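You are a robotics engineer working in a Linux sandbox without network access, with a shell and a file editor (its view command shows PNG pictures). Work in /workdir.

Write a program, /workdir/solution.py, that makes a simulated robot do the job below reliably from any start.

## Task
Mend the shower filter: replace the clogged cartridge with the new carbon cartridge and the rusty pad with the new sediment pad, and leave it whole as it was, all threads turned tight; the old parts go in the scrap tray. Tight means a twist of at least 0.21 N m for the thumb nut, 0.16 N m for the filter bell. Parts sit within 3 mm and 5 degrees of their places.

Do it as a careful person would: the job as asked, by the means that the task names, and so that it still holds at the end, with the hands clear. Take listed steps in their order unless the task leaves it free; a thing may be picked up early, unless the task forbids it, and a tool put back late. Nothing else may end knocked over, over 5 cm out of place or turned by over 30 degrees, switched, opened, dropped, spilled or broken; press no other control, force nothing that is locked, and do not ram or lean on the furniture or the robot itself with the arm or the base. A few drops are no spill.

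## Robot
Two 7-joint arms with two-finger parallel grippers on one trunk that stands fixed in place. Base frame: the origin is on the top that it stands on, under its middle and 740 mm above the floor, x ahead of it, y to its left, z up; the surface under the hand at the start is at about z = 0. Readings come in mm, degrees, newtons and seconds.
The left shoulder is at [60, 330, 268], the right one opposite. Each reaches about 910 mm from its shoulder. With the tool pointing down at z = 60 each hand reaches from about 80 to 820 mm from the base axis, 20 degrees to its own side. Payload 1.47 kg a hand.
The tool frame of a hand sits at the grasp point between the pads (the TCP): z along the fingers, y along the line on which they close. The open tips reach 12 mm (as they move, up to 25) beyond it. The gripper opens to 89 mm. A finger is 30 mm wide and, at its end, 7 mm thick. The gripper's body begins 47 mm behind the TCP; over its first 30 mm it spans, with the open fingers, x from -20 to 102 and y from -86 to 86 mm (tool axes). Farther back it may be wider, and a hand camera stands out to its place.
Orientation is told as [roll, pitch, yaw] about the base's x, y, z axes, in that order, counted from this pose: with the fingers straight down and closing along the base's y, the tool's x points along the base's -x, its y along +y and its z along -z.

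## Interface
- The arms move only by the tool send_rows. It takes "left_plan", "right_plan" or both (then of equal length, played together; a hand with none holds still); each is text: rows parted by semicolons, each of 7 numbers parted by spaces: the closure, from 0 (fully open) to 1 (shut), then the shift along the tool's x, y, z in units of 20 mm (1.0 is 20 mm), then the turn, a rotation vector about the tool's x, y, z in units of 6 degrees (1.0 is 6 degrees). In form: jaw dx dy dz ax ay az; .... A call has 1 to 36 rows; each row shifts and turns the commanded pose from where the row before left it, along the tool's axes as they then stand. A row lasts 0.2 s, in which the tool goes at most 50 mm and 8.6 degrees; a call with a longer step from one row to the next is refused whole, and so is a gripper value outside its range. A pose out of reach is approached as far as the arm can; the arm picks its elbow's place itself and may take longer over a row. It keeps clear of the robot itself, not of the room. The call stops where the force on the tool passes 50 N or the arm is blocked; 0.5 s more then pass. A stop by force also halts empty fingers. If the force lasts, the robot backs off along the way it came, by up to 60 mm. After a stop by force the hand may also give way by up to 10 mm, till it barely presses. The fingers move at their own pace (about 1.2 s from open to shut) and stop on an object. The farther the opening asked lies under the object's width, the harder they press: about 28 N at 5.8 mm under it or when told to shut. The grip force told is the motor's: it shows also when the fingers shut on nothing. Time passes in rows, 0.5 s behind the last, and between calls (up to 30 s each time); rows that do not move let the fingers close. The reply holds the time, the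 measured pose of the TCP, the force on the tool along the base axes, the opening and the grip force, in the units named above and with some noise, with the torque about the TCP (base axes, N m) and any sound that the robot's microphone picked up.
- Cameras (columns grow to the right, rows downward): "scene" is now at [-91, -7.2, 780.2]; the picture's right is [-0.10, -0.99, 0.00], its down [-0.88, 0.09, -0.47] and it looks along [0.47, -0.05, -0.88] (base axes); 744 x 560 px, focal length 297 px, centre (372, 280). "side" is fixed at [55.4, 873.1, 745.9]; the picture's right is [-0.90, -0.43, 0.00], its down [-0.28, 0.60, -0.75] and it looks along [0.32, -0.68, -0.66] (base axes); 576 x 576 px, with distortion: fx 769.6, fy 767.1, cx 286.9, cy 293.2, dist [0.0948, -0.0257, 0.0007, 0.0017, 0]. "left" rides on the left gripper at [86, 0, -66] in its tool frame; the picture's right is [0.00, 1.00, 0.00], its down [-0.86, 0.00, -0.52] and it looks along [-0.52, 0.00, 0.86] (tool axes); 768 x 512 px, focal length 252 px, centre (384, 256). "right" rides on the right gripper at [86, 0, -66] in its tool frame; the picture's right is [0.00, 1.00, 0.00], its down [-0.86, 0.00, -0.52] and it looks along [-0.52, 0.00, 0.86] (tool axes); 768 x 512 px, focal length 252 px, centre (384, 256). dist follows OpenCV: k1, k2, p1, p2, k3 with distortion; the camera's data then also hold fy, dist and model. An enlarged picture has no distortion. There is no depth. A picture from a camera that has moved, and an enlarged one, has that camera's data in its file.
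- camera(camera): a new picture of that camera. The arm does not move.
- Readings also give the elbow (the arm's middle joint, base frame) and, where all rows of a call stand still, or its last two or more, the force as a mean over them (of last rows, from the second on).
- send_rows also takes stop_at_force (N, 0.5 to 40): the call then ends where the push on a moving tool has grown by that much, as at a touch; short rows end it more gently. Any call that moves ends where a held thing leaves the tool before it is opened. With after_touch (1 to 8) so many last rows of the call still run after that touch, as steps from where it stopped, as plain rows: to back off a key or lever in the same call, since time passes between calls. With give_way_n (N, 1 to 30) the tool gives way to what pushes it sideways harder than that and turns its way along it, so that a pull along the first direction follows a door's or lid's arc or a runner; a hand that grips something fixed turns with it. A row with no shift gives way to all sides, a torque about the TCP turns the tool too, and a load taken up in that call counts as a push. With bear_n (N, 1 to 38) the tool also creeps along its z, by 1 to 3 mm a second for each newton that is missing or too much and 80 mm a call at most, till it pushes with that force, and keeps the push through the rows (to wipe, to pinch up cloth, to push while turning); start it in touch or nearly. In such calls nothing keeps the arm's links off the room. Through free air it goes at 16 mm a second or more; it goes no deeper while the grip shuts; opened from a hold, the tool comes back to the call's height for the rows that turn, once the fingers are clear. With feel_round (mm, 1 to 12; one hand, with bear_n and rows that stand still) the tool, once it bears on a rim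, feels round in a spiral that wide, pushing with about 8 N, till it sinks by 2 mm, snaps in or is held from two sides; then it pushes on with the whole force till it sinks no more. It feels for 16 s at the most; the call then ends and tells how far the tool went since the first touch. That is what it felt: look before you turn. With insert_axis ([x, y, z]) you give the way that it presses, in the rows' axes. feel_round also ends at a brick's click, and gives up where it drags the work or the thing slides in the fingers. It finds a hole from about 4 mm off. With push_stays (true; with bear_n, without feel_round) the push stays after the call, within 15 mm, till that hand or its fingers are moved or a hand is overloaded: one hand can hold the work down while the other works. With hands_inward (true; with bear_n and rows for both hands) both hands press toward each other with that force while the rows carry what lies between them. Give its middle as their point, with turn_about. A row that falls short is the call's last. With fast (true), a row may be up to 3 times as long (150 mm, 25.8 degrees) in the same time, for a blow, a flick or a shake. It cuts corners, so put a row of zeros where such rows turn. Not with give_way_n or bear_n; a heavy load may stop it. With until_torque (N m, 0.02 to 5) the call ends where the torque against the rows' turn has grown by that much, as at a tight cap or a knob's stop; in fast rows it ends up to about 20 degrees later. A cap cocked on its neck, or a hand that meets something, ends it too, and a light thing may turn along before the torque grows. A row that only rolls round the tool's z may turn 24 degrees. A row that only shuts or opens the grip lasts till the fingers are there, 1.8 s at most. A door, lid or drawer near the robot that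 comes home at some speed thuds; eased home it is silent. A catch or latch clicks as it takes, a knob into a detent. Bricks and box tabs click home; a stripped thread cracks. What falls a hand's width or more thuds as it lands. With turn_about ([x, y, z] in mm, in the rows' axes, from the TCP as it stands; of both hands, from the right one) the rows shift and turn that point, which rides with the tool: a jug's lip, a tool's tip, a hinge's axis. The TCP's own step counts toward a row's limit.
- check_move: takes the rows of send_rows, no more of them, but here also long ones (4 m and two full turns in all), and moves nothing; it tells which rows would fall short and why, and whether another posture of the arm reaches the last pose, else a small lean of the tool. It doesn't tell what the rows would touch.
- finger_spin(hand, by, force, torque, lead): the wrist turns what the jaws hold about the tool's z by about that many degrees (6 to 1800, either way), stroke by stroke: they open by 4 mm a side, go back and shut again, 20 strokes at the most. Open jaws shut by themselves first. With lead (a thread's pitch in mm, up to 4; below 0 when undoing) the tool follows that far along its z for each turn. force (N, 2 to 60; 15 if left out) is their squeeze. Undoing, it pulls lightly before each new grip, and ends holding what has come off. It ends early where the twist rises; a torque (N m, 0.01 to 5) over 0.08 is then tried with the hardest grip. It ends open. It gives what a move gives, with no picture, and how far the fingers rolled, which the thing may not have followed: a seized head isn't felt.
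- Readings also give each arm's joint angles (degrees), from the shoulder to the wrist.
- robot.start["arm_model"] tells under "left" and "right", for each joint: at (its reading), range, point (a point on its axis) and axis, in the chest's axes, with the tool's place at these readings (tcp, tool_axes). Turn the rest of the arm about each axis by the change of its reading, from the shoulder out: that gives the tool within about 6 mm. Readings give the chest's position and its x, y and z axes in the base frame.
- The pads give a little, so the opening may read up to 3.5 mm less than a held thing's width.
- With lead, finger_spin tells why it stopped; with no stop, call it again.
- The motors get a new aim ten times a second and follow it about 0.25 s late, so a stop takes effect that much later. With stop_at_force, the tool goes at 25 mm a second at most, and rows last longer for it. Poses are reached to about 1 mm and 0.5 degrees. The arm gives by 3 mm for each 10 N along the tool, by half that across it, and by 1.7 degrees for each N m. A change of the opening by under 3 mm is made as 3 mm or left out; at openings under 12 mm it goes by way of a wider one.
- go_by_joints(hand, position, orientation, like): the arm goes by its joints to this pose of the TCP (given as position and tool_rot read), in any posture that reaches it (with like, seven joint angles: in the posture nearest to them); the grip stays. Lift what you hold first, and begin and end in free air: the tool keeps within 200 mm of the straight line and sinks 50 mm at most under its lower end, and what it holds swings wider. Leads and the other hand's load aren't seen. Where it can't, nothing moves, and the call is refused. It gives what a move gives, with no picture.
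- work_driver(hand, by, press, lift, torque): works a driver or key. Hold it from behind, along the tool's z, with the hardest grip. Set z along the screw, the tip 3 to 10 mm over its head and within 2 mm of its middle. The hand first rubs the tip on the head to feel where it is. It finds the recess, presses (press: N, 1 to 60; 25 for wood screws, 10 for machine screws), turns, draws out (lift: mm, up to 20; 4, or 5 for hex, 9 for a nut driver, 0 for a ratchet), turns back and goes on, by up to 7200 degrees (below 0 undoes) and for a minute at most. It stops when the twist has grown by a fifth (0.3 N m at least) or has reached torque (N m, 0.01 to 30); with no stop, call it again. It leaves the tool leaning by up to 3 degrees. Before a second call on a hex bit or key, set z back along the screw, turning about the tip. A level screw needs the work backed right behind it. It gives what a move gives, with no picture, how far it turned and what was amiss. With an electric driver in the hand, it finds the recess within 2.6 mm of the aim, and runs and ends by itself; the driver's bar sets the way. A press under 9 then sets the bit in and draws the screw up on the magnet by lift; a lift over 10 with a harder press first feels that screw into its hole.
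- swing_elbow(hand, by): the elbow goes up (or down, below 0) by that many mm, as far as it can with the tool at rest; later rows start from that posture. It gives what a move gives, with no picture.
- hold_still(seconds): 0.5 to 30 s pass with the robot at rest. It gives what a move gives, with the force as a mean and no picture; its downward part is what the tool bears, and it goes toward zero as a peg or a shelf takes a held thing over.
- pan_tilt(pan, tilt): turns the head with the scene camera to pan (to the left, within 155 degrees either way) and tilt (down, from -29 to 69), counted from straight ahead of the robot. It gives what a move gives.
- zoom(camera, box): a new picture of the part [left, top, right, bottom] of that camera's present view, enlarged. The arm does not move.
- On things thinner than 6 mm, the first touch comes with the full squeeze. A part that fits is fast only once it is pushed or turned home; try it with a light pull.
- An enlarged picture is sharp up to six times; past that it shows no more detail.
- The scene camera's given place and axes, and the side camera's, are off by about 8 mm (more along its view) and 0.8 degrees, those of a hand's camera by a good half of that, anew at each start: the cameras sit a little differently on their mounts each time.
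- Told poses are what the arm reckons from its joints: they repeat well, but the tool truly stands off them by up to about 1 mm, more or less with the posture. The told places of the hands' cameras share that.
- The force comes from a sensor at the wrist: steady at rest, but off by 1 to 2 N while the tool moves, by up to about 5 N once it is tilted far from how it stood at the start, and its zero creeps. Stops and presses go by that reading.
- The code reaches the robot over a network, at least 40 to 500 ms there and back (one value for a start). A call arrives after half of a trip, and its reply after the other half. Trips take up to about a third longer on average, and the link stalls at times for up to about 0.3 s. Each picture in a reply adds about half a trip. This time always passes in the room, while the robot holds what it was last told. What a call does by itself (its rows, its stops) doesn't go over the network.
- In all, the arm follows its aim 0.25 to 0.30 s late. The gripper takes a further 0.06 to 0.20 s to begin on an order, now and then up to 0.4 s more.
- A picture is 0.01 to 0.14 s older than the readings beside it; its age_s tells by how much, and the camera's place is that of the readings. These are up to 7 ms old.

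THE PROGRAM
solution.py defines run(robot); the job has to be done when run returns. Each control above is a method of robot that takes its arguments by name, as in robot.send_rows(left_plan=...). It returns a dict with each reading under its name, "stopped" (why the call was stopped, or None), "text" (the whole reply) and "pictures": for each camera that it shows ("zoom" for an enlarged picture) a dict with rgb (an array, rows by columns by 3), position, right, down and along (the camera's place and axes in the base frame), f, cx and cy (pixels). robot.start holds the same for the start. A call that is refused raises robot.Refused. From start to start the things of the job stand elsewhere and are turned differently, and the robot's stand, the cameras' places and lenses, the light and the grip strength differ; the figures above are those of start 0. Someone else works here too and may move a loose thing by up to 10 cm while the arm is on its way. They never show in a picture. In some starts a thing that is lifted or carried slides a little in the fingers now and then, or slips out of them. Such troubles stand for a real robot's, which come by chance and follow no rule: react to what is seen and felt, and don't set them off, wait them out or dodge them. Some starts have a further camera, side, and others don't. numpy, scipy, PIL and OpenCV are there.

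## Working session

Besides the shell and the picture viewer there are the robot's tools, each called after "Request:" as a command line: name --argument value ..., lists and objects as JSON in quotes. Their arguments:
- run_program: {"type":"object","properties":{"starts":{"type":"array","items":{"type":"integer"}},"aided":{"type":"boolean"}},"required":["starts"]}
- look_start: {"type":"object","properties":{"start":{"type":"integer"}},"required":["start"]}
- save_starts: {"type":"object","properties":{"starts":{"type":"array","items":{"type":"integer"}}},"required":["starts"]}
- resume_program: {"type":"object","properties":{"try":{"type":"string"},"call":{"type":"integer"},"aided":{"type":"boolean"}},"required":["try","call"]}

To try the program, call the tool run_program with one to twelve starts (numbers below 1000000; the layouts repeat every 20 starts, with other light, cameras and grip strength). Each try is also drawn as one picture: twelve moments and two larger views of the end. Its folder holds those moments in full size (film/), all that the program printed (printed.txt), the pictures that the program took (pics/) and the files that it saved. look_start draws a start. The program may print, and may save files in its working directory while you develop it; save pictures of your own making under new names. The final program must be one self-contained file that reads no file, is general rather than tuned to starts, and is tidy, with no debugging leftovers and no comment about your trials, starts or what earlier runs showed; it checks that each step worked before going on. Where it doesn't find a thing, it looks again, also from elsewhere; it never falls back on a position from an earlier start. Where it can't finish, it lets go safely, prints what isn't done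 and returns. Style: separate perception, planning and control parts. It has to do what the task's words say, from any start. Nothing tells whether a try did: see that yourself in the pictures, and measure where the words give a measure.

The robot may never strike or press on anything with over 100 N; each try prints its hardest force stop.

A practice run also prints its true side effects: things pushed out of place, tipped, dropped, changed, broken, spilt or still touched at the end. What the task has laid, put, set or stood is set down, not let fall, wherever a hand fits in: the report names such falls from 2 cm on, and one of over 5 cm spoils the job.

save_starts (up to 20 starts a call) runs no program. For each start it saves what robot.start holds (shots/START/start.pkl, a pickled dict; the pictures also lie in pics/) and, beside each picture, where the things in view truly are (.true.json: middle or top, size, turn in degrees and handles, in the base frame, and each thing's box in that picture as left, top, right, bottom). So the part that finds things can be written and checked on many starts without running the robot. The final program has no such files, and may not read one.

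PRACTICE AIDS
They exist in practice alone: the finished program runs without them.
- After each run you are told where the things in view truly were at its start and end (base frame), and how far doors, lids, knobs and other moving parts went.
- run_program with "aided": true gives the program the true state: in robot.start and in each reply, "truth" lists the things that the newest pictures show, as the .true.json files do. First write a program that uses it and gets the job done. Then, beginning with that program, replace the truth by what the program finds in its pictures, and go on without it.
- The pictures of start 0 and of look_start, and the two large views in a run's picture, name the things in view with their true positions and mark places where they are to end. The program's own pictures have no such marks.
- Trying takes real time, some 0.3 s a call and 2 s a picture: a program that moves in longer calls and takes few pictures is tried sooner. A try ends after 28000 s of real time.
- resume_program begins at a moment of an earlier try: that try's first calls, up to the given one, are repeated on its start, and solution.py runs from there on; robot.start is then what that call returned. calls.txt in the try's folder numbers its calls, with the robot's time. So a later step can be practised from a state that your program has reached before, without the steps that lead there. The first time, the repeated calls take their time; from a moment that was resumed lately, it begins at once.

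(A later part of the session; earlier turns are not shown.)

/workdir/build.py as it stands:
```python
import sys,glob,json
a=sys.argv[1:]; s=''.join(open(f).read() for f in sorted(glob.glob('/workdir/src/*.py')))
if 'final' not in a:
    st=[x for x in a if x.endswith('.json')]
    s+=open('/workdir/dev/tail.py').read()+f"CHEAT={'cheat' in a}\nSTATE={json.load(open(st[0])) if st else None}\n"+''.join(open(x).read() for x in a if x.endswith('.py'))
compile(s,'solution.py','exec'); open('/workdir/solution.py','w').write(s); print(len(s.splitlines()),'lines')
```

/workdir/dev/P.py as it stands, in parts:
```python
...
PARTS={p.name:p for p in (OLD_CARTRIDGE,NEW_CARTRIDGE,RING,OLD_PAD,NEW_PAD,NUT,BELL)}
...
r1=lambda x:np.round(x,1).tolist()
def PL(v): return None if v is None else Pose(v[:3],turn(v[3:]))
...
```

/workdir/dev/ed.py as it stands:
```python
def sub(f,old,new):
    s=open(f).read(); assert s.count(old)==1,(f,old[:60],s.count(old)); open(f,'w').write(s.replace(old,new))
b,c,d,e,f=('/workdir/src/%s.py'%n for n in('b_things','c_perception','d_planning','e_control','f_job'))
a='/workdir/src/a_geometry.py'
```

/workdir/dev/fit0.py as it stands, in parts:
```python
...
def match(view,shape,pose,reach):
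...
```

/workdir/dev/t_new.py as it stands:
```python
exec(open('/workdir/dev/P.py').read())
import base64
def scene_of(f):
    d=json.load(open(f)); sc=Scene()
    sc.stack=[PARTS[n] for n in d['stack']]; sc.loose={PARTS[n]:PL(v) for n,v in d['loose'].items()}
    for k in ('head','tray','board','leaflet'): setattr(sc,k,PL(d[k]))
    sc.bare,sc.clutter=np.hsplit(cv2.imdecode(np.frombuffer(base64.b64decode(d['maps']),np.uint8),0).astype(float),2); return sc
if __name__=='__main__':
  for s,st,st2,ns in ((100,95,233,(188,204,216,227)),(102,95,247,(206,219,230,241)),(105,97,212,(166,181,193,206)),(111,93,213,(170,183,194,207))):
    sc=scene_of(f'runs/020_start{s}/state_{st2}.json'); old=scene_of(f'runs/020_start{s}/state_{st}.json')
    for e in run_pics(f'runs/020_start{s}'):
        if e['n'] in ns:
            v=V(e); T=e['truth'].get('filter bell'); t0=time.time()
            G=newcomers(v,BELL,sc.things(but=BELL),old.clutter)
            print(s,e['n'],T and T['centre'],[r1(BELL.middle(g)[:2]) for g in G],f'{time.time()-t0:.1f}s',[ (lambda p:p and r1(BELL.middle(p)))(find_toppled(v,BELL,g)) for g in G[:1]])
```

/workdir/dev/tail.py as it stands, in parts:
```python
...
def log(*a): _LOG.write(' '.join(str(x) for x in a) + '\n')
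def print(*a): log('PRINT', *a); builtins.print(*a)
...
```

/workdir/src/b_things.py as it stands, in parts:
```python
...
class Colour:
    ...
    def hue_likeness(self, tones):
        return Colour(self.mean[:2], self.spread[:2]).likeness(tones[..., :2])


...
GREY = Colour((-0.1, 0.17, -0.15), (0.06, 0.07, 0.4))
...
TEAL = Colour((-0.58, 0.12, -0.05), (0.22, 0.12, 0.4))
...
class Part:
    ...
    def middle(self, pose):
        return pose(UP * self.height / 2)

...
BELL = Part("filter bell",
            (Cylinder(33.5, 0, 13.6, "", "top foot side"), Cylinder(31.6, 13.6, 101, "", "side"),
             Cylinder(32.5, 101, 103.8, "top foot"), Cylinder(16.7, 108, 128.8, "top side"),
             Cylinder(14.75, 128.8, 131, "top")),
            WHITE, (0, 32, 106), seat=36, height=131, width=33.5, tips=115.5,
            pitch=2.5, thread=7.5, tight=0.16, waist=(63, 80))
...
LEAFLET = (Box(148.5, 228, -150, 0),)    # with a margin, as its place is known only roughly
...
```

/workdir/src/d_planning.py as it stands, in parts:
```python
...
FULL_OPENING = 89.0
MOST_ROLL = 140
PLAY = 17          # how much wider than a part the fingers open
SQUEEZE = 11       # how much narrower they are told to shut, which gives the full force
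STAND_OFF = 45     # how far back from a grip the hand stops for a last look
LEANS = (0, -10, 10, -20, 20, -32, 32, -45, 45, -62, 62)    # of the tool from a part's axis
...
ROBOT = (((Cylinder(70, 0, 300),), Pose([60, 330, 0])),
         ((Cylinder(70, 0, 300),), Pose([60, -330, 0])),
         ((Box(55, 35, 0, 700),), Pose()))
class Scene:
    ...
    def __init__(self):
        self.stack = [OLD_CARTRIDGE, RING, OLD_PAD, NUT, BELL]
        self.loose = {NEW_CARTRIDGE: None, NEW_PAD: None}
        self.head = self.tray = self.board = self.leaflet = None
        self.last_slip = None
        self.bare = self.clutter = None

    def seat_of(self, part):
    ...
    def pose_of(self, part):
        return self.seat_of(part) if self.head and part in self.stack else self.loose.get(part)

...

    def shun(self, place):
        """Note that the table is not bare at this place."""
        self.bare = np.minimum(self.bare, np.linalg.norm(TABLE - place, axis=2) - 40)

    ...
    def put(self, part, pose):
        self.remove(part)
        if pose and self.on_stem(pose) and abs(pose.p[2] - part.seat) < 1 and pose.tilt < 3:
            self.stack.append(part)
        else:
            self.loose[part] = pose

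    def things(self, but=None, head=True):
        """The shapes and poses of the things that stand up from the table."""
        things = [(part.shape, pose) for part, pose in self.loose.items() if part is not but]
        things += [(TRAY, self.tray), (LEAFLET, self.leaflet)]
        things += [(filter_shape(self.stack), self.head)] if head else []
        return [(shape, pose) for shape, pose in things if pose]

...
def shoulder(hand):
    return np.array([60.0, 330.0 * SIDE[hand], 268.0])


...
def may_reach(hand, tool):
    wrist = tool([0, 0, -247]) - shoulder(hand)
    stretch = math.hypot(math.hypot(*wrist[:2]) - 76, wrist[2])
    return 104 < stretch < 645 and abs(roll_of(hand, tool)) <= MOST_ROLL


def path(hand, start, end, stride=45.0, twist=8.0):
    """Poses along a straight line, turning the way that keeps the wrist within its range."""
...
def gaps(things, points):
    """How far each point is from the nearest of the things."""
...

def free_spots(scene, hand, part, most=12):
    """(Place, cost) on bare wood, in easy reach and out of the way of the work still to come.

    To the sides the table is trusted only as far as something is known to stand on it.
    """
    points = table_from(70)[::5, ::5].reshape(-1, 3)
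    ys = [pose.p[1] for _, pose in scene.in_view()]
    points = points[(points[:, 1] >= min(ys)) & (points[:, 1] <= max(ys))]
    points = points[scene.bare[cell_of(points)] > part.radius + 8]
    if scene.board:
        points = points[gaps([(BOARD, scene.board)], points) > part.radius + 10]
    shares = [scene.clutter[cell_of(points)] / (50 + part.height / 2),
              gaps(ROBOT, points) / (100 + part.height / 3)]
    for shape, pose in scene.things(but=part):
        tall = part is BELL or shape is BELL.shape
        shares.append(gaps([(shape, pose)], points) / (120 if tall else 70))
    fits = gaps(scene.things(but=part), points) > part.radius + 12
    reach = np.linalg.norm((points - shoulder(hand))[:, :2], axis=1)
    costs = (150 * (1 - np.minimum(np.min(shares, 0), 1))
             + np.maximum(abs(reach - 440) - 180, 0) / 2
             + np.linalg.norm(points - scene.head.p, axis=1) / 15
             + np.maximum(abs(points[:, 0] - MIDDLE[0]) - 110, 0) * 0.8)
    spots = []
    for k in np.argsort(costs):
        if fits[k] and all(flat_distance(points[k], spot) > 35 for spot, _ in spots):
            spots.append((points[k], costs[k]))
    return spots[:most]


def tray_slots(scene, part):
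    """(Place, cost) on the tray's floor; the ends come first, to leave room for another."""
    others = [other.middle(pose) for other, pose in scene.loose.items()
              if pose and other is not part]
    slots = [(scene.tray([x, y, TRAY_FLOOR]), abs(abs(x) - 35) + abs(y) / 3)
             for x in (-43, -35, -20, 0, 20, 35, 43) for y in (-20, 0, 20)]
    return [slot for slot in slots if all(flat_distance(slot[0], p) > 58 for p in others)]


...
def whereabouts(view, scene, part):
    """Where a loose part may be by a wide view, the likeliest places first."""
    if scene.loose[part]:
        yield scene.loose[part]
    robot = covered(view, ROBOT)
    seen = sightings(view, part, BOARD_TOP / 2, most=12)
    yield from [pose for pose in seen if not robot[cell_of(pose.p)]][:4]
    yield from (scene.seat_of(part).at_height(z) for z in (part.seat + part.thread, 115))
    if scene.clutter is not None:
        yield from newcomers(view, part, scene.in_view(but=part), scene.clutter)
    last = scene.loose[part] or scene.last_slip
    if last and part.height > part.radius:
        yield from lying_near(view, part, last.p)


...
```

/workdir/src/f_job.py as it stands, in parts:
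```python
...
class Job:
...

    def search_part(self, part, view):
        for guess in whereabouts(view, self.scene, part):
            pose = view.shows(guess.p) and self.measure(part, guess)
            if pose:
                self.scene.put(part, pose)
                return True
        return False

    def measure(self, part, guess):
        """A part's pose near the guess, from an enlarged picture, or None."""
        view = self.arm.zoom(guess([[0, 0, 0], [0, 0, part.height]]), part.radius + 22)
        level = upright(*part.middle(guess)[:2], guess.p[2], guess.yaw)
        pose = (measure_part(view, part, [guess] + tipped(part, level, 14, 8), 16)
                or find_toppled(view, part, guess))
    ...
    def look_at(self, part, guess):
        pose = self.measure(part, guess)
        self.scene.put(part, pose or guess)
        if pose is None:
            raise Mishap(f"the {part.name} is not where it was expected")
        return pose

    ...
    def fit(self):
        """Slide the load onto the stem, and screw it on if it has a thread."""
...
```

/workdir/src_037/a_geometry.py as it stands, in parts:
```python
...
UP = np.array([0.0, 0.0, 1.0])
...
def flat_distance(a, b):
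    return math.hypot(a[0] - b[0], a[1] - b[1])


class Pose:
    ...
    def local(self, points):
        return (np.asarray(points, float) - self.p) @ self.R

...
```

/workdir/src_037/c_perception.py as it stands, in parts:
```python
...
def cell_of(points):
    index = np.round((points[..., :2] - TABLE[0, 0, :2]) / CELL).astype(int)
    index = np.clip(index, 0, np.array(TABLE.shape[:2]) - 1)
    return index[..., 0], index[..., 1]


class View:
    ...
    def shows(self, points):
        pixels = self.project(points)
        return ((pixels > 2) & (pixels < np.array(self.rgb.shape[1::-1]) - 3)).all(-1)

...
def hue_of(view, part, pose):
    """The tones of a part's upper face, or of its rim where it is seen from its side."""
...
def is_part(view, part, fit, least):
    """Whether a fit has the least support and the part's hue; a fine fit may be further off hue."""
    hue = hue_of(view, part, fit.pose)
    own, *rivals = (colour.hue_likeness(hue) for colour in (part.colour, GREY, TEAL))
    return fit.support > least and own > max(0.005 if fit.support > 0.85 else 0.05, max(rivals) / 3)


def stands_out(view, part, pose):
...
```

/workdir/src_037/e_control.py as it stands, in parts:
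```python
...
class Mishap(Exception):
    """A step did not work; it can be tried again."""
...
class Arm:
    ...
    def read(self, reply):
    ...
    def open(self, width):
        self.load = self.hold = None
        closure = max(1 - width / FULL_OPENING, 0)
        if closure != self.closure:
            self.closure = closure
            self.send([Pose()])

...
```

```bash
cd /workdir && cat > /tmp/e1.py <<'EOF'
exec(open('/workdir/dev/ed.py').read())
sub(d,"""        self.last_slip = None
        self.bare""","""        self.last_slip = None
        self.vain_looks = []    # parts, and the places where a close look did not find them
        self.bare""")
sub(d,"""    def shun(self, place):""","""    def doubt(self, part, pose):
        \"\"\"How often the part was looked for in vain at about this pose.\"\"\"
        return sum(other is part and flat_distance(place, part.middle(pose)) < 15
                   for other, place in self.vain_looks)

    def shun(self, place):""")
sub(f,"""    def search_part(self, part, view):
        for guess in whereabouts(view, self.scene, part):
            pose = view.shows(guess.p) and self.measure(part, guess)
            if pose:
                self.scene.put(part, pose)
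                return True
        return False
""","""    def search_part(self, part, view):
        \"\"\"True once the part is found beyond doubt; else the least doubtful find is kept.\"\"\"
        scene, finds = self.scene, []
        for guess in whereabouts(view, scene, part):
            pose = view.shows(guess.p) and self.measure(part, guess)
            if pose and not scene.doubt(part, pose):
                scene.put(part, pose)
                return True
            finds += [pose] if pose else []
        if finds:
            scene.put(part, min(finds, key=functools.partial(scene.doubt, part)))
        return False
""")
sub(f,"""        if pose is None:
            raise Mishap(f"the {part.name} is not where it was expected")""","""        if pose is None:
            self.scene.vain_looks.append((part, part.middle(guess)))
            raise Mishap(f"the {part.name} is not where it was expected")""")
sub(d,"""    if scene.loose[part]:
        yield scene.loose[part]
""","""    known = scene.pose_of(part)
    if known:
        yield known
""")
sub(d,"last = scene.loose[part] or scene.last_slip","last = known or scene.last_slip")
sub(c,"""    own, *rivals = (colour.hue_likeness(hue) for colour in (part.colour, GREY, TEAL))
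    return fit.support > least and own > max(0.005 if fit.support > 0.85 else 0.05, max(rivals) / 3)
""","""    own, *rivals = (colour.hue_likeness(hue) for colour in (part.colour, GREY, TEAL))
    enough = 0.005 if fit.support > 0.85 else 0.05 if part is BELL else 0.15
    return fit.support > least and own > max(enough, max(rivals) / 3)
""")
EOF
python /tmp/e1.py && python build.py runs/042_start204/state_380.json && sed -n 375,396p runs/042_start204/calls.txt | cut -c1-120
```

```text
1945 lines
375 487.5 s send_rows
376 488.7 s send_rows
377 489.5 s send_rows
378 490.3 s send_rows
379 490.4 s zoom
380 491.5 s send_rows
381 491.6 s check_move
382 491.7 s check_move
383 493.1 s send_rows
384 498.0 s send_rows
385 499.1 s send_rows
386 499.1 s zoom
387 499.6 s check_move
388 499.7 s check_move
389 500.7 s send_rows
390 501.7 s send_rows
391 502.7 s send_rows
392 505.3 s send_rows
393 506.3 s send_rows
394 507.7 s send_rows
395 514.2 s send_rows
396 515.8 s send_rows
```

```bash
cd /workdir && cat > dev/x_oldhue.py <<'EOF'
def is_part(view, part, fit, least):
    hue = hue_of(view, part, fit.pose)
    own, *rivals = (colour.hue_likeness(hue) for colour in (part.colour, GREY, TEAL))
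    return fit.support > least and own > max(0.005 if fit.support > 0.85 else 0.05, max(rivals) / 3)
EOF
python build.py runs/042_start204/state_380.json dev/x_oldhue.py
```

```text
1949 lines
```

Request:
resume_program --try "042_start204" --call 380 --aided true

```text
start 204: the program ran to its end; ended at 967 s after 325 calls; force stops 0; side effects: none; picture: runs/043_start204/film.png
truly, at the start (base frame, mm): filter head middle [145.0, -22.0, 64.0], turned -72.0 degrees; new carbon cartridge middle [250.0, 227.0, 26.0], turned -108.0 degrees; mineral ring middle [145.0, -22.0, 96.0], turned -72.0 degrees; new sediment pad middle [174.0, 147.0, 14.0], turned -97.0 degrees; thumb nut middle [145.0, -22.0, 123.0], turned -72.0 degrees; filter bell middle [145.0, -22.0, 102.0], turned -72.0 degrees; clogged cartridge middle [145.0, -22.0, 67.0], turned -72.0 degrees; rusty pad middle [145.0, -22.0, 110.0], turned -72.0 degrees; scrap top [201.0, -207.0, 4.0], turned -92.0 degrees; folded blue t-shirt middle [367.0, -425.0, 31.0], turned -89.0 degrees; folded blue t-shirt middle [377.0, -420.0, 10.0], turned -91.0 degrees; yellow t-shirt middle [370.0, -96.0, 28.0], its own corners (two of the hem, then the upper outer ends) [[307.0, -78.0, 2.0], [336.0, -165.0, 2.0], [366.0, -192.0, 1.0], [326.0, -14.0, 1.0]], the middle of its top edge [470.0, -117.0, 2.0], 20% lying open; iron heat dial middle [720.0, -125.0, 218.0], turned to 0.0 degrees (shut 0.0, open 270.0); scrap tray middle [201.0, -207.0, 15.0], turned -92.0 degrees; iron middle [720.0, -140.0, 215.0], turned 90.0 degrees
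truly, at the end (base frame, mm): filter head middle [144.0, -23.0, 64.0], turned -75.0 degrees; new carbon cartridge middle [144.0, -23.0, 67.0], turned -69.0 degrees; mineral ring middle [143.0, -23.0, 96.0], turned -135.0 degrees; new sediment pad middle [143.0, -23.0, 110.0], turned -133.0 degrees; thumb nut middle [144.0, -23.0, 123.0], turned -24.0 degrees; filter bell middle [144.0, -23.0, 102.0], turned -41.0 degrees; clogged cartridge middle [204.0, -173.0, 25.0], turned -52.0 degrees; rusty pad middle [201.0, -244.0, 10.0], turned -54.0 degrees; scrap top [201.0, -207.0, 4.0], turned -92.0 degrees; yellow t-shirt middle [370.0, -96.0, 28.0], its own corners (two of the hem, then the upper outer ends) [[307.0, -78.0, 2.0], [336.0, -165.0, 2.0], [366.0, -192.0, 1.0], [326.0, -14.0, 1.0]], the middle of its top edge [470.0, -117.0, 2.0], 20% lying open; spares board middle [194.0, 185.0, 4.0], turned -86.0 degrees; scrap tray middle [201.0, -207.0, 15.0], turned -92.0 degrees
truly, parts that move: iron heat dial turns from 0 (shut) to 270 (open) degrees: 0 at the start, 0 to 0 on the way, 0 at the end; pink mailer front wall turns from 90 (shut) to 0 (open) degrees: 0 at the start, 0 to 0 on the way, 0 at the end
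Trouble: the fingers missed the new sediment pad.
Trouble: the new sediment pad is not where it was expected.
The filter is mended and the old parts are in the scrap tray.
```

```bash
cd /workdir && ls runs | tail -15 | tr '\n' ' '; cat runs/042_start212/printed.txt; grep -n "PRINT" runs/042_start212/log.txt; n=$(grep -n "PRINT Trouble" runs/042_start212/log.txt | head -1 | cut -d: -f1); sed -n "$((n-14)),$((n+3))p" runs/042_start212/log.txt | cut -c1-260; python -c "
import json,glob
f=sorted(glob.glob('runs/042_start212/state_*.json'))[0]; d=json.load(open(f)); print(f,d['leaflet'],d['head'],d['tray'],d['board'])"
```

```text
038_start186 038_start187 038_start192 039_start185 040_start185 041_start185 042_start188 042_start189 042_start190 042_start191 042_start202 042_start204 042_start205 042_start212 043_start204 Trouble: something is under the mineral ring.
Trouble: the left arm cannot bring the new carbon cartridge on the filter.
The filter is mended and the old parts are in the scrap tray.
304:PRINT Trouble: something is under the mineral ring.
380:PRINT Trouble: the left arm cannot bring the new carbon cartridge on the filter.
896:PRINT The filter is mended and the old parts are in the scrap tray.
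286 fetch/settle t=377.7 l p=[161.7,-35.5,158.2] r=[0.0,0.0,77.0] F=[0.4,-0.2,0.0] Tz=-0.02 j7=-6 w=67.2/0  
287 fetch/feel_to t=380.3 l p=[161.9,-34.8,113.0] r=[0.0,-0.1,77.0] F=[0.6,-0.3,0.0] Tz=-0.03 j7=-9 w=67.2/0  
288 fetch/settle t=381.3 l p=[162.2,-36.4,112.9] r=[0.0,0.0,77.0] F=[0.4,-0.3,0.1] Tz=-0.03 j7=-9 w=67.2/0  
289 fetch/settle t=382.4 l p=[162.1,-36.4,112.9] r=[0.0,0.0,77.0] F=[0.5,-0.3,0.0] Tz=-0.03 j7=-9 w=67.2/0  
290 fetch/settle t=383.4 l p=[161.0,-35.4,112.7] r=[0.0,0.0,77.0] F=[0.5,-0.3,-0.1] Tz=-0.02 j7=-9 w=67.2/0  
291 fetch/grip t=384.8 l p=[161.1,-35.4,112.7] r=[0.0,0.0,77.0] F=[0.5,-0.4,0.2] Tz=-0.03 j7=-9 w=49.3/24  
292 fetch/rise/feel_to t=388.2 l p=[161.2,-35.3,180.0] r=[0.1,-0.1,77.0] F=[0.5,-0.1,-0.5] Tz=-0.03 j7=-6 w=49.3/24  
294 deliver/carry/travel/move t=390.2 l p=[399.6,1.0,179.6] r=[0.0,0.0,94.9] F=[0.0,-0.4,-0.3] Tz=-0.03 j7=-20 w=49.3/25  
295 deliver/carry/travel/settle t=391.3 l p=[398.8,0.4,179.3] r=[0.0,0.0,94.9] F=[0.5,-0.3,-0.5] Tz=-0.03 j7=-20 w=49.3/25  
296 zoom deliver/carry/look_at_load/zoom
   PART mineral ring ok sup 0.96 foot [399.2,0.6,153.9] freez 153.6 freetilt 0.6 tilt 0.0 col [-0.68,0.08,-0.68] err [1.2,0.6,-1.1] Ttilt 0 Tyaw -57.0 0.3s
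297 deliver/set_down/lower/feel_to t=398.2 l p=[404.5,-10.0,57.3] r=[-1.1,1.5,94.8] F=[0.7,-0.3,-0.6] Tz=-0.03 j7=-10 w=49.3/25 STOP stopped in row 29 (left hand): the arm was blocked (forearm on something outside); the commanded pose is now the measured one 
298 zoom deliver/set_down/lower/look_at_load/zoom
   PART mineral ring ok sup 0.96 foot [405.9,-9.8,31.7] freez 31.5 freetilt 0.6 tilt 1.9 col [-0.66,0.08,-0.77] err [0.7,0.4,-0.3] Ttilt 2 Tyaw -57.0 0.3s
PRINT Trouble: something is under the mineral ring.
299 recover/get_clear/rise/feel_to t=404.3 l p=[403.3,-8.7,179.3] r=[-1.0,1.5,94.8] F=[0.5,-0.3,-0.4] Tz=-0.03 j7=-20 w=49.3/25  
301 recover/survey/visit/travel/move t=407.6 l p=[220.1,-0.5,399.3] r=[0.4,-0.3,0.1] F=[0.6,-0.3,-0.4] Tz=-0.03 j7=-84 w=49.3/25  
302 recover/survey/visit/travel/settle t=408.6 l p=[219.4,-0.5,399.6] r=[-0.2,0.2,0.2] F=[0.6,-0.3,-0.5] Tz=-0.03 j7=-84 w=49.3/24  
runs/042_start212/state_135.json [347.3251957483782, 292.47163600103147, 132.31446884197257, -1.6493202726855953, -62.98500010121304, -2.6914460695977045] [161.44991064844265, -35.6376369765473, 0.0, 0.0, 0.0, 103.87856678748449] [184.39026196073462, -206.55023257591125, -0.000653276888925223, 0.00018152399817857314, -0.00018420890209133527, 82.4543309133968] [189.43034236884986, 148.10762127692615, -0.0004612257476829963, -7.55657715100574e-05, 2.5517713162793387e-05, 1.8357835422198006]
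```

View /workdir/runs/042_start212/film.png

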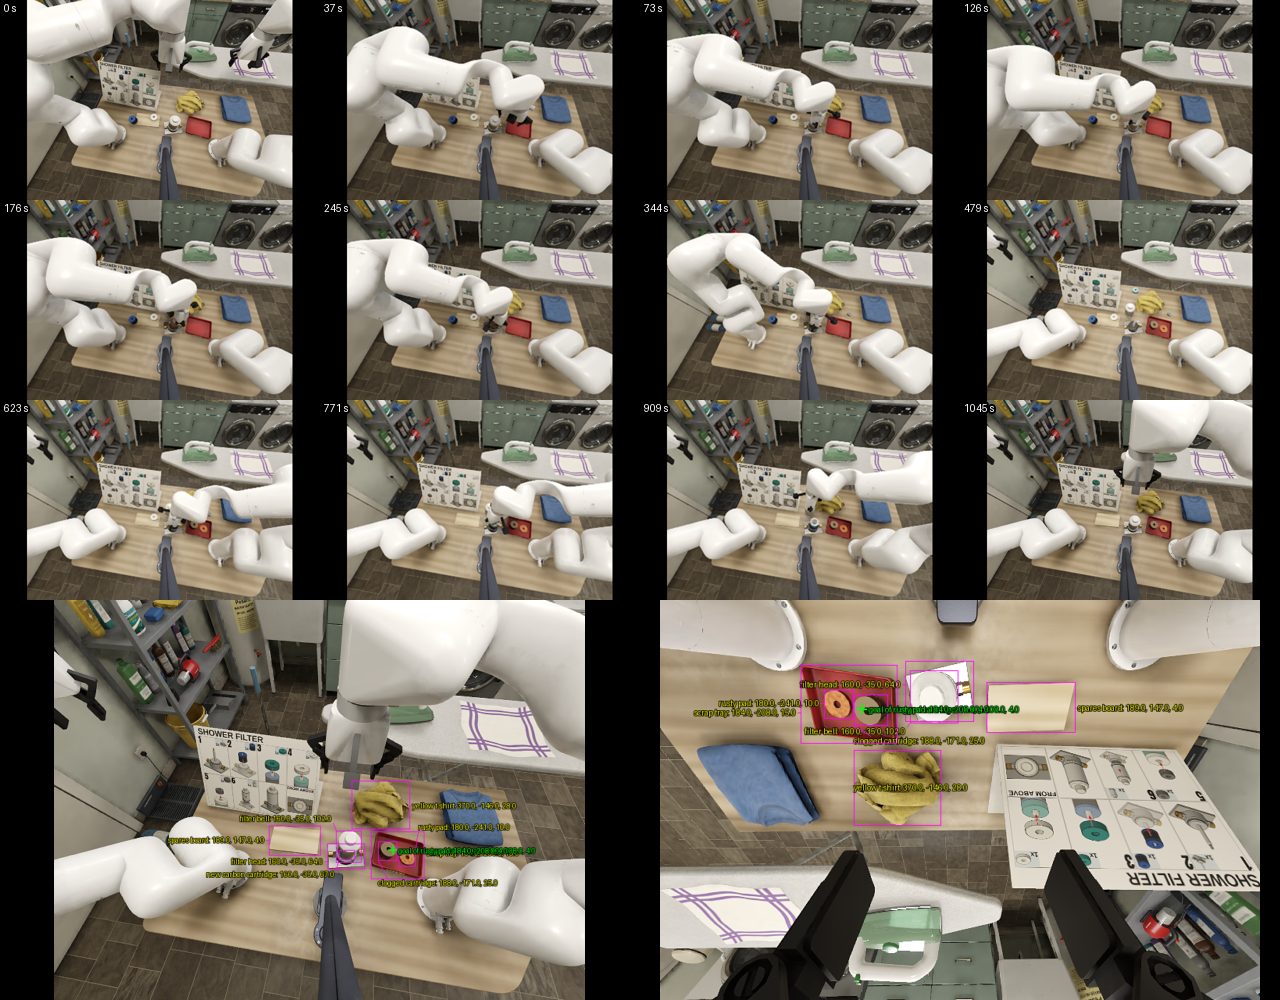

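```bash
cd /workdir && cat dev/lying.py | head -30; cat dev/t_map.py; grep -l "forearm\|upper arm\|elbow on\|wrist on" runs/0[234]*/log.txt | tr '\n' ' '; grep -h "blocked" runs/0[234]*/log.txt | sed 's/.*STOP//' | cut -c1-110 | sed 's/row [0-9]*//' | sort | uniq -c
```

```text
__name__='x'
exec(open('/workdir/dev/t_new.py').read())
def lying_pics(kind):
    for d in sorted(glob.glob('runs/0*_start*')):
        if not os.path.exists(d+'/meta.json') or int(d[5:8])<18: continue
        for e in run_pics(d):
            T=e['truth'].get('filter bell')
            if T and 60<T['tilt']<120 and 20<T['centre'][2]<60 and not e['load'] and e['tag'].endswith(kind): yield d,e,T
exec(open('/workdir/dev/lying.py').read())
d,st,n=sys.argv[1],sys.argv[2],int(sys.argv[3]); sc=scene_of(f'{d}/state_{st}.json'); e=[e for e in run_pics(d) if e['n']==n][0]; v=V(e)
im=draw(v,sc.in_view()); 
for p,c in free_spots(sc,'left',RING): cv2.circle(im,tuple(int(x) for x in v.project(p)),4,(0,0,255),1)
cv2.circle(im,tuple(int(x) for x in v.project(np.array(eval(sys.argv[4]),float))),9,(0,160,0),2)
sheet([im],1)
runs/038_start192/log.txt runs/042_start212/log.txt       2  stopped in  (left hand): the arm was blocked (arm near the robot's body); the commanded pose is now the 
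      2  stopped in  (left hand): the arm was blocked (forearm on something outside); the commanded pose is now 
```

```bash
cd /workdir && grep -n "arm near the robot" runs/0[234]*/log.txt | cut -c1-200; cat > /tmp/e2.py <<'EOF'
exec(open('/workdir/dev/ed.py').read())
sub(d,"""    shares = [scene.clutter[cell_of(points)] / (50 + part.height / 2),
              gaps(ROBOT, points) / (100 + part.height / 3)]
""","""    inward = (shoulder(hand) - points) * [1, 1, 0]
    reach = np.linalg.norm(inward, axis=1)
    wrists = points + UP * (part.tips + WRIST_BACK) + inward * WRIST_ASIDE / reach[:, None]
    shares = [scene.clutter[cell_of(points)] / (50 + part.height / 2),
              gaps(ROBOT, points) / (100 + part.height / 3),
              (gaps(scene.things(but=part), wrists) - 60) / 70]
""")
sub(d,"""    reach = np.linalg.norm((points - shoulder(hand))[:, :2], axis=1)
    costs""","""    costs""")
sub(d,"""    wrist = tool([0, 0, -247]) - shoulder(hand)
    stretch = math.hypot(math.hypot(*wrist[:2]) - 76, wrist[2])""","""    wrist = tool(-UP * WRIST_BACK) - shoulder(hand)
    stretch = math.hypot(math.hypot(*wrist[:2]) - WRIST_ASIDE, wrist[2])""")
sub(d,"""MOST_ROLL = 140
""","""MOST_ROLL = 140
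WRIST_BACK = 247   # where the wrist's joint is: so far behind the TCP,
WRIST_ASIDE = 76   # and so far toward the shoulder
""")
EOF
cp src/d_planning.py /tmp/d_old.py; python /tmp/e2.py; python build.py; cat dev/P.py | head -30; cat dev/t_new.py | head -30
```

```text
runs/020_start114/log.txt:73:78 topple/travel/feel_to t=101.8 l p=[160.1,-26.6,219.9] r=[-26.6,50.5,72.2] F=[0.4,-0.1,-0.7] Tz=-0.03 j7=-40 w=49.6/27 STOP stopped in row 3 (left hand): the arm was blo
runs/024_start147/log.txt:244:250 deliver/release/move t=424.5 l p=[191.5,-263.7,29.2] r=[-0.1,0.3,94.8] F=[-0.7,0.2,0.1] Tz=-0.01 j7=10 w=67.2/0 STOP stopped in row 1 (left hand): the arm was blocked
1950 lines
import sys,warnings,time; sys.path.insert(0,'/workdir/dev')
from data import *
for f in ('a_geometry','b_things','c_perception','d_planning','e_control','f_job'): exec(compile(open(f'/workdir/src/{f}.py').read(),f,'exec'))
PARTS={p.name:p for p in (OLD_CARTRIDGE,NEW_CARTRIDGE,RING,OLD_PAD,NEW_PAD,NUT,BELL)}
def draw(view,items,im=None,col=(255,0,0)):
    im=view.rgb.astype(np.uint8).copy() if im is None else im
    for shape,pose in items:
        if pose is None: continue
        for u in view.outline(shape,pose)[1]: cv2.circle(im,tuple(int(v) for v in np.round(u*16)),16,col,-1,cv2.LINE_AA,4)
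    return im
def sheet(ims,cols,path='/workdir/v/a.png',scale=1):
    ims=[cv2.resize(i,None,fx=scale,fy=scale,interpolation=cv2.INTER_AREA) for i in ims]; h=max(i.shape[0] for i in ims); w=max(i.shape[1] for i in ims)
    o=np.zeros((h*((len(ims)+cols-1)//cols),w*cols,3),np.uint8)
    for k,i in enumerate(ims): o[k//cols*h:k//cols*h+i.shape[0],k%cols*w:k%cols*w+i.shape[1]]=i
    Image.fromarray(o).save(path)
def centre(part,pose): return pose(UP*part.height/2)
r1=lambda x:np.round(x,1).tolist()
def PL(v): return None if v is None else Pose(v[:3],turn(v[3:]))
def V(e): return View(pic(e['file']),PL(e['mount']),None if e['wood'] is None else np.array(e['wood']))
def calls(pattern,fn):
    for d in sorted(glob.glob(pattern)):
        if not os.path.exists(d+'/meta.json'): continue
        for e in run_pics(d):
            for c in e.get('calls',[]):
                if c['fn']==fn: yield d,e,c
exec(open('/workdir/dev/P.py').read())
import base64
def scene_of(f):
    d=json.load(open(f)); sc=Scene()
    sc.stack=[PARTS[n] for n in d['stack']]; sc.loose={PARTS[n]:PL(v) for n,v in d['loose'].items()}
    for k in ('head','tray','board','leaflet'): setattr(sc,k,PL(d[k]))
    sc.bare,sc.clutter=np.hsplit(cv2.imdecode(np.frombuffer(base64.b64decode(d['maps']),np.uint8),0).astype(float),2); return sc
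if __name__=='__main__':
  for s,st,st2,ns in ((100,95,233,(188,204,216,227)),(102,95,247,(206,219,230,241)),(105,97,212,(166,181,193,206)),(111,93,213,(170,183,194,207))):
    sc=scene_of(f'runs/020_start{s}/state_{st2}.json'); old=scene_of(f'runs/020_start{s}/state_{st}.json')
    for e in run_pics(f'runs/020_start{s}'):
        if e['n'] in ns:
            v=V(e); T=e['truth'].get('filter bell'); t0=time.time()
            G=newcomers(v,BELL,sc.things(but=BELL),old.clutter)
            print(s,e['n'],T and T['centre'],[r1(BELL.middle(g)[:2]) for g in G],f'{time.time()-t0:.1f}s',[ (lambda p:p and r1(BELL.middle(p)))(find_toppled(v,BELL,g)) for g in G[:1]])
```

```bash
cd /workdir && cat > dev/t_spots.py <<'EOF'
__name__='x'
exec(open('/workdir/dev/t_new.py').read())
old={}
for f in ('src/a_geometry.py','src/b_things.py','src/c_perception.py'): pass
new_fs=free_spots
src=open('/tmp/d_old.py').read(); i=src.index('def free_spots'); exec(src[i:src.index('def tray_slots')].replace('def free_spots','def old_fs'))
seen=set()
for d in sorted(glob.glob('runs/0[34]*_start*'),reverse=True):
    lay=int(d.split('start')[1])%20
    if lay in seen or not os.path.exists(d+'/log.txt'): continue
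    import re
    st=re.findall(r'==== (.*?) -> aside \(call (\d+)\)',open(d+'/log.txt').read())
    if len(st)<3: continue
    seen.add(lay); out=[]
    for name,n in st[:3]:
        sc=scene_of(f'{d}/state_{n}.json'); p=PARTS[name]
        a,b=old_fs(sc,'left',p)[0],new_fs(sc,'left',p)[0]
        out.append(f"{name[-4:]} {a[0][:2].astype(int).tolist()}/{a[1]:.0f}"+(f" => {b[0][:2].astype(int).tolist()}/{b[1]:.0f}" if flat_distance(a[0],b[0])>1 else ''))
    print(lay,' | '.join(out))
EOF
python dev/t_spots.py; sed -n 240,252p runs/024_start147/log.txt | cut -c1-200
```

```text
12 bell [260, 0]/78 |  nut [400, 0]/35 => [300, -290]/49 | ring [400, 0]/37 => [380, -320]/81
5 bell [330, 0]/85 |  nut [340, 160]/34 | ring [150, -150]/40
4 bell [250, 40]/72 |  nut [330, -260]/34 | ring [370, 50]/49 => [360, 50]/60
2 bell [280, 70]/65 |  nut [360, -240]/35 | ring [280, 330]/44
11 bell [230, -200]/25 |  nut [300, 170]/8 => [320, 510]/24 | ring [170, 30]/24 => [320, 520]/25
10 bell [260, 60]/63 |  nut [370, -250]/44 | ring [380, 50]/58
9 bell [250, -260]/44 |  nut [340, 120]/12 => [400, -170]/23 | ring [340, 120]/10 => [400, -170]/24
8 bell [310, -70]/63 |  nut [200, 110]/11 | ring [350, 130]/25
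7 bell [220, 10]/55 |  nut [220, -150]/8 => [200, -160]/30 | ring [380, -40]/19 => [350, -40]/42
6 bell [190, 180]/69 |  nut [340, 30]/8 => [340, 20]/28 | ring [140, -170]/46
3 bell [250, -280]/51 |  nut [300, 160]/13 => [300, 170]/14 | ring [160, -30]/31 => [160, -110]/36
1 bell [230, -200]/25 |  nut [310, 170]/8 => [370, 260]/13 | ring [330, 260]/11 => [350, 260]/12
0 bell [290, 380]/58 |  nut [300, 90]/8 => [350, 90]/14 | ring [160, -90]/33 => [220, 160]/37
19 bell [310, 60]/88 |  nut [320, -250]/28 | ring [230, -310]/60
18 bell [250, -270]/48 |  nut [400, -150]/19 | ring [170, 90]/24
17 bell [300, 30]/86 |  nut [370, -250]/40 | ring [370, -250]/40
16 bell [250, -270]/50 |  nut [340, 110]/17 => [410, -140]/27 |  nut [340, 110]/16 => [310, 400]/22
15 bell [310, -20]/50 |  nut [320, 270]/22 |  nut [320, 270]/22
14 bell [260, -280]/51 |  nut [350, 150]/9 => [170, -110]/22 | ring [170, -60]/18 => [170, -100]/21
13 bell [240, 110]/70 |  nut [310, -190]/21 | ring [390, -220]/37
   PART rusty pad ok sup 0.88 foot [191.6,-264.0,153.9] freez 153.6 freetilt 0.7 tilt 0.4 col [0.5,-0.46,-0.94] err [0.6,-0.0,-1.1] Ttilt 0 Tyaw -84.0 0.3s
247 deliver/set_down/lower/feel_to t=419.5 l p=[191.8,-264.1,34.4] r=[-0.1,0.3,94.8] F=[-0.6,0.2,-0.3] Tz=-0.01 j7=9 w=48.0/23  
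248 deliver/set_down/lower/feel_to t=422.0 l p=[191.3,-264.5,29.3] r=[-0.1,0.3,94.8] F=[-0.5,0.4,0.2] Tz=-0.01 j7=10 w=48.0/22 STOP stopped in row 7 (left hand): the force on the tool changed by as mu
249 deliver/release/open t=423.6 l p=[191.5,-263.7,29.2] r=[-0.1,0.3,94.8] F=[-0.7,0.1,0.0] Tz=-0.01 j7=10 w=67.2/0  
250 deliver/release/move t=424.5 l p=[191.5,-263.7,29.2] r=[-0.1,0.3,94.8] F=[-0.7,0.2,0.1] Tz=-0.01 j7=10 w=67.2/0 STOP stopped in row 1 (left hand): the arm was blocked (arm near the robot's body); 
PRINT Trouble: the hand was stopped on its way.
251 recover/get_clear/rise/feel_to t=431.5 l p=[191.1,-262.9,176.3] r=[-0.1,0.3,94.8] F=[-0.4,0.2,-0.4] Tz=-0.01 j7=5 w=67.2/0  
252 recover/survey/open t=433.1 l p=[191.2,-262.9,176.0] r=[-0.1,0.3,94.8] F=[-0.5,0.2,-0.3] Tz=-0.01 j7=5 w=88.8/0  
254 recover/survey/visit/travel/move t=437.0 l p=[219.9,0.4,400.2] r=[-0.4,-0.1,-0.1] F=[-0.6,0.4,-0.2] Tz=-0.01 j7=-127 w=88.8/0  
255 recover/survey/visit/travel/settle t=438.4 l p=[219.7,-0.1,400.2] r=[0.2,-0.1,0.0] F=[-0.5,0.3,-0.2] Tz=-0.01 j7=-126 w=88.8/0  
256 recover/survey/look t=439.6 l p=[219.7,-0.0,400.2] r=[0.2,-0.2,0.0] F=[-0.5,0.3,-0.2] Tz=-0.01 j7=-126 w=88.8/0  
257 camera recover/survey/look
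258 zoom recover/survey/search_head/zoom
```

```bash
cd /workdir && cat > dev/t_wrist.py <<'EOF'
__name__='x'
exec(open('/workdir/dev/t_new.py').read())
import re
R=[]
for d in sorted(glob.glob('runs/0[234]*_start*')):
    S=sorted(glob.glob(d+'/state_*.json'))
    if not S or not os.path.exists(d+'/log.txt'): continue
    lf=PL(json.load(open(S[0]))['leaflet'])
    if lf is None: continue
    for l in open(d+'/log.txt'):
        m=re.match(r'\d+ \S*set_down/lower/feel_to t=\S+ (\w) p=(\S+) r=(\S+)',l)
        if m:
            p=np.array(eval(m[2])); h='left' if m[1]=='l' else 'right'
            if np.abs(eval(m[3])[:2]).max()>8: continue
            i=(shoulder(h)-p)*[1,1,0]; w=p+UP*247+76*i/np.linalg.norm(i)
            R.append((round(float(gaps([(LEAFLET,lf)],w[None])[0])),int(d.split('start')[1])%20,h,tuple(np.round(p/10).astype(int)*10),'BLOCK' if 'forearm' in l else '',r1(lf.local(w).round())))
seen=set()
for r in sorted(R):
    k=(r[1],r[3][:2],r[4])
    if k not in seen and len(seen)<16: seen.add(k); print(*r)
EOF
python dev/t_wrist.py | sed 's/np.int64//g'
```

```text
31 12 left ((430), (-10), (60)) BLOCK [177.0, -249.0, 31.0]
36 19 left ((460), (30), (20))  [154.0, -264.0, 6.0]
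41 12 left ((470), (-30), (30))  [161.0, -269.0, -8.0]
58 12 left ((480), (-50), (30))  [177.0, -286.0, -29.0]
64 12 left ((400), (-10), (60)) BLOCK [161.0, -249.0, 64.0]
67 4 left ((420), (50), (30))  [123.0, -236.0, 67.0]
94 7 left ((410), (-40), (30))  [110.0, -246.0, 94.0]
95 4 left ((390), (60), (20))  [108.0, -228.0, 95.0]
100 4 left ((400), (60), (60))  [147.0, -225.0, 100.0]
111 4 left ((370), (50), (30))  [101.0, -235.0, 111.0]
146 7 left ((390), (-40), (70))  [133.0, -234.0, 146.0]
182 2 left ((360), (-240), (30))  [80.0, -410.0, 156.0]
182 19 left ((320), (70), (140))  [195.0, -228.0, 182.0]
193 19 left ((310), (80), (140))  [188.0, -229.0, 193.0]
194 12 left ((190), (-180), (50))  [84.0, -415.0, 194.0]
197 12 left ((190), (-170), (50))  [89.0, -414.0, 197.0]
```

```bash
cd /workdir && cat > /tmp/e3.py <<'EOF'
exec(open('/workdir/dev/ed.py').read())
sub(d,"""              gaps(ROBOT, points) / (100 + part.height / 3),
              (gaps(scene.things(but=part), wrists) - 60) / 70]
""","""              gaps(ROBOT, points) / (100 + part.height / 3)]
    if scene.leaflet:
        shares.append((gaps([(LEAFLET, scene.leaflet)], wrists) - 30) / 85)
""")
EOF
python /tmp/e3.py; python dev/t_spots.py | grep "=>"
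```

```text
12 bell [260, 0]/78 |  nut [400, 0]/35 => [300, -290]/49 | ring [400, 0]/37 => [360, 20]/78
7 bell [220, 10]/55 |  nut [220, -150]/8 | ring [380, -40]/19 => [370, -40]/23
```

```bash
cd /workdir && cat dev/tight.py; python dev/tight.py runs/042_* runs/038_* runs/043_* 2>&1 | cut -c1-220
```

```text
import sys,re,glob
for d in sys.argv[1:]:
    out=[];cur=[]
    for l in open(d+'/log.txt'):
        m=re.match(r'(\d+) (\S+) t=.* Tz=(\S+) .*w=([0-9.]+)',l)
        if not m: continue
        if 'tighten' in m[2]: cur.append(m[3]); n=m[1]
        elif cur: out.append(f"@{n} w{float(m[4]):.0f} "+' '.join(cur).replace('0.','.')); cur=[]
    print(d[-8:],' | '.join(out))
start188 @557 w46 -.1 .18 .09 .08 .0 -.06 .35 .54 .6 .52 .51 | @642 w51 .11 .14 .17 .21 .25 .27 .27
start189 @635 w46 .06 .06 .18 .12 .23 .26 .26 .24 .18 | @723 w51 .16 .18 .21 .24 .27 .3
start190 @567 w46 .04 .04 .04 -.01 .04 .02 .04 .03 .04 .04 .02 .04 .04 .05 .04 .03 .04 .07 | @587 w46 .13 .11 .0 .12 .33 .39 .4 .51 .58 | @660 w50 .19 .23 .25 .29 .31
start191 @633 w46 .09 .07 .02 .07 .08 .03 .11 .22 .2 .36 .42 .47 | @718 w50 .14 .14 .19 .22 .25 .28 .28
start202 @559 w46 .13 .17 .22 .17 .3 .32 .44 .49 | @633 w50 .12 .16 .18 .22 .25 .27
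start204 
start205 @553 w46 .07 .12 .15 .21 .13 .32 .33 .44 .45 .57 | @630 w51 .14 .18 .21 .24 .26 .29
start212 @756 w46 .11 .15 .16 .21 .26 .33 .32 .31 .44 | @850 w51 .18 .21 .25 .27 .31 .32
start179 @559 w46 .11 .11 .17 .2 .26 .32 .37 .41 .51 | @630 w50 .14 .17 .22 .25 .28 .29
start180 @522 w46 .12 .1 .08 .14 .14 .2 .25 .26 .27 .39 .49 | @597 w50 .2 .23 .27 .29 .3
start181 @555 w46 .12 .15 .18 .1 .03 .0 .32 .46 .55 .52 .52 | @627 w50 .14 .17 .2 .24 .26 .29
start182 @544 w46 .05 .08 .08 .1 .04 -.01 -.01 .23 .38 .5 .6 .56 | @620 w51 .14 .17 .2 .23 .27 .29
start183 @780 w46 .07 .11 .15 .18 .25 .22 .29 .37 .45 | @858 w51 .14 .17 .21 .24 .27 .3
start184 @533 w46 .08 .11 .16 .18 .25 .31 .37 .41 .47 | @610 w51 .13 .16 .19 .23 .26 .27
start185 @519 w46 .12 .18 .21 .21 .34 .36 .39 .52 .52 | @592 w51 .12 .16 .19 .22 .25 .29
start186 @514 w46 .04 .07 .09 .02 .0 -.02 .34 .39 .48 .46 .52 | @589 w51 .16 .19 .22 .26 .29 .3
start187 @695 w46 .09 .11 .11 .15 .23 .27 .34 .39 .47 | @765 w51 .16 .17 .22 .25 .28 .31 .31
start192 @574 w46 .1 .15 .14 .24 .26 .18 .37 .45 | @647 w50 .15 .18 .2 .23 .28 .3
start204 @228 w46 .11 .08 -.01 .11 .11 .07 .07 .11 .39 .47 .58 .51 .49 | @313 w51 .15 .17 .2 .24 .28 .29
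```

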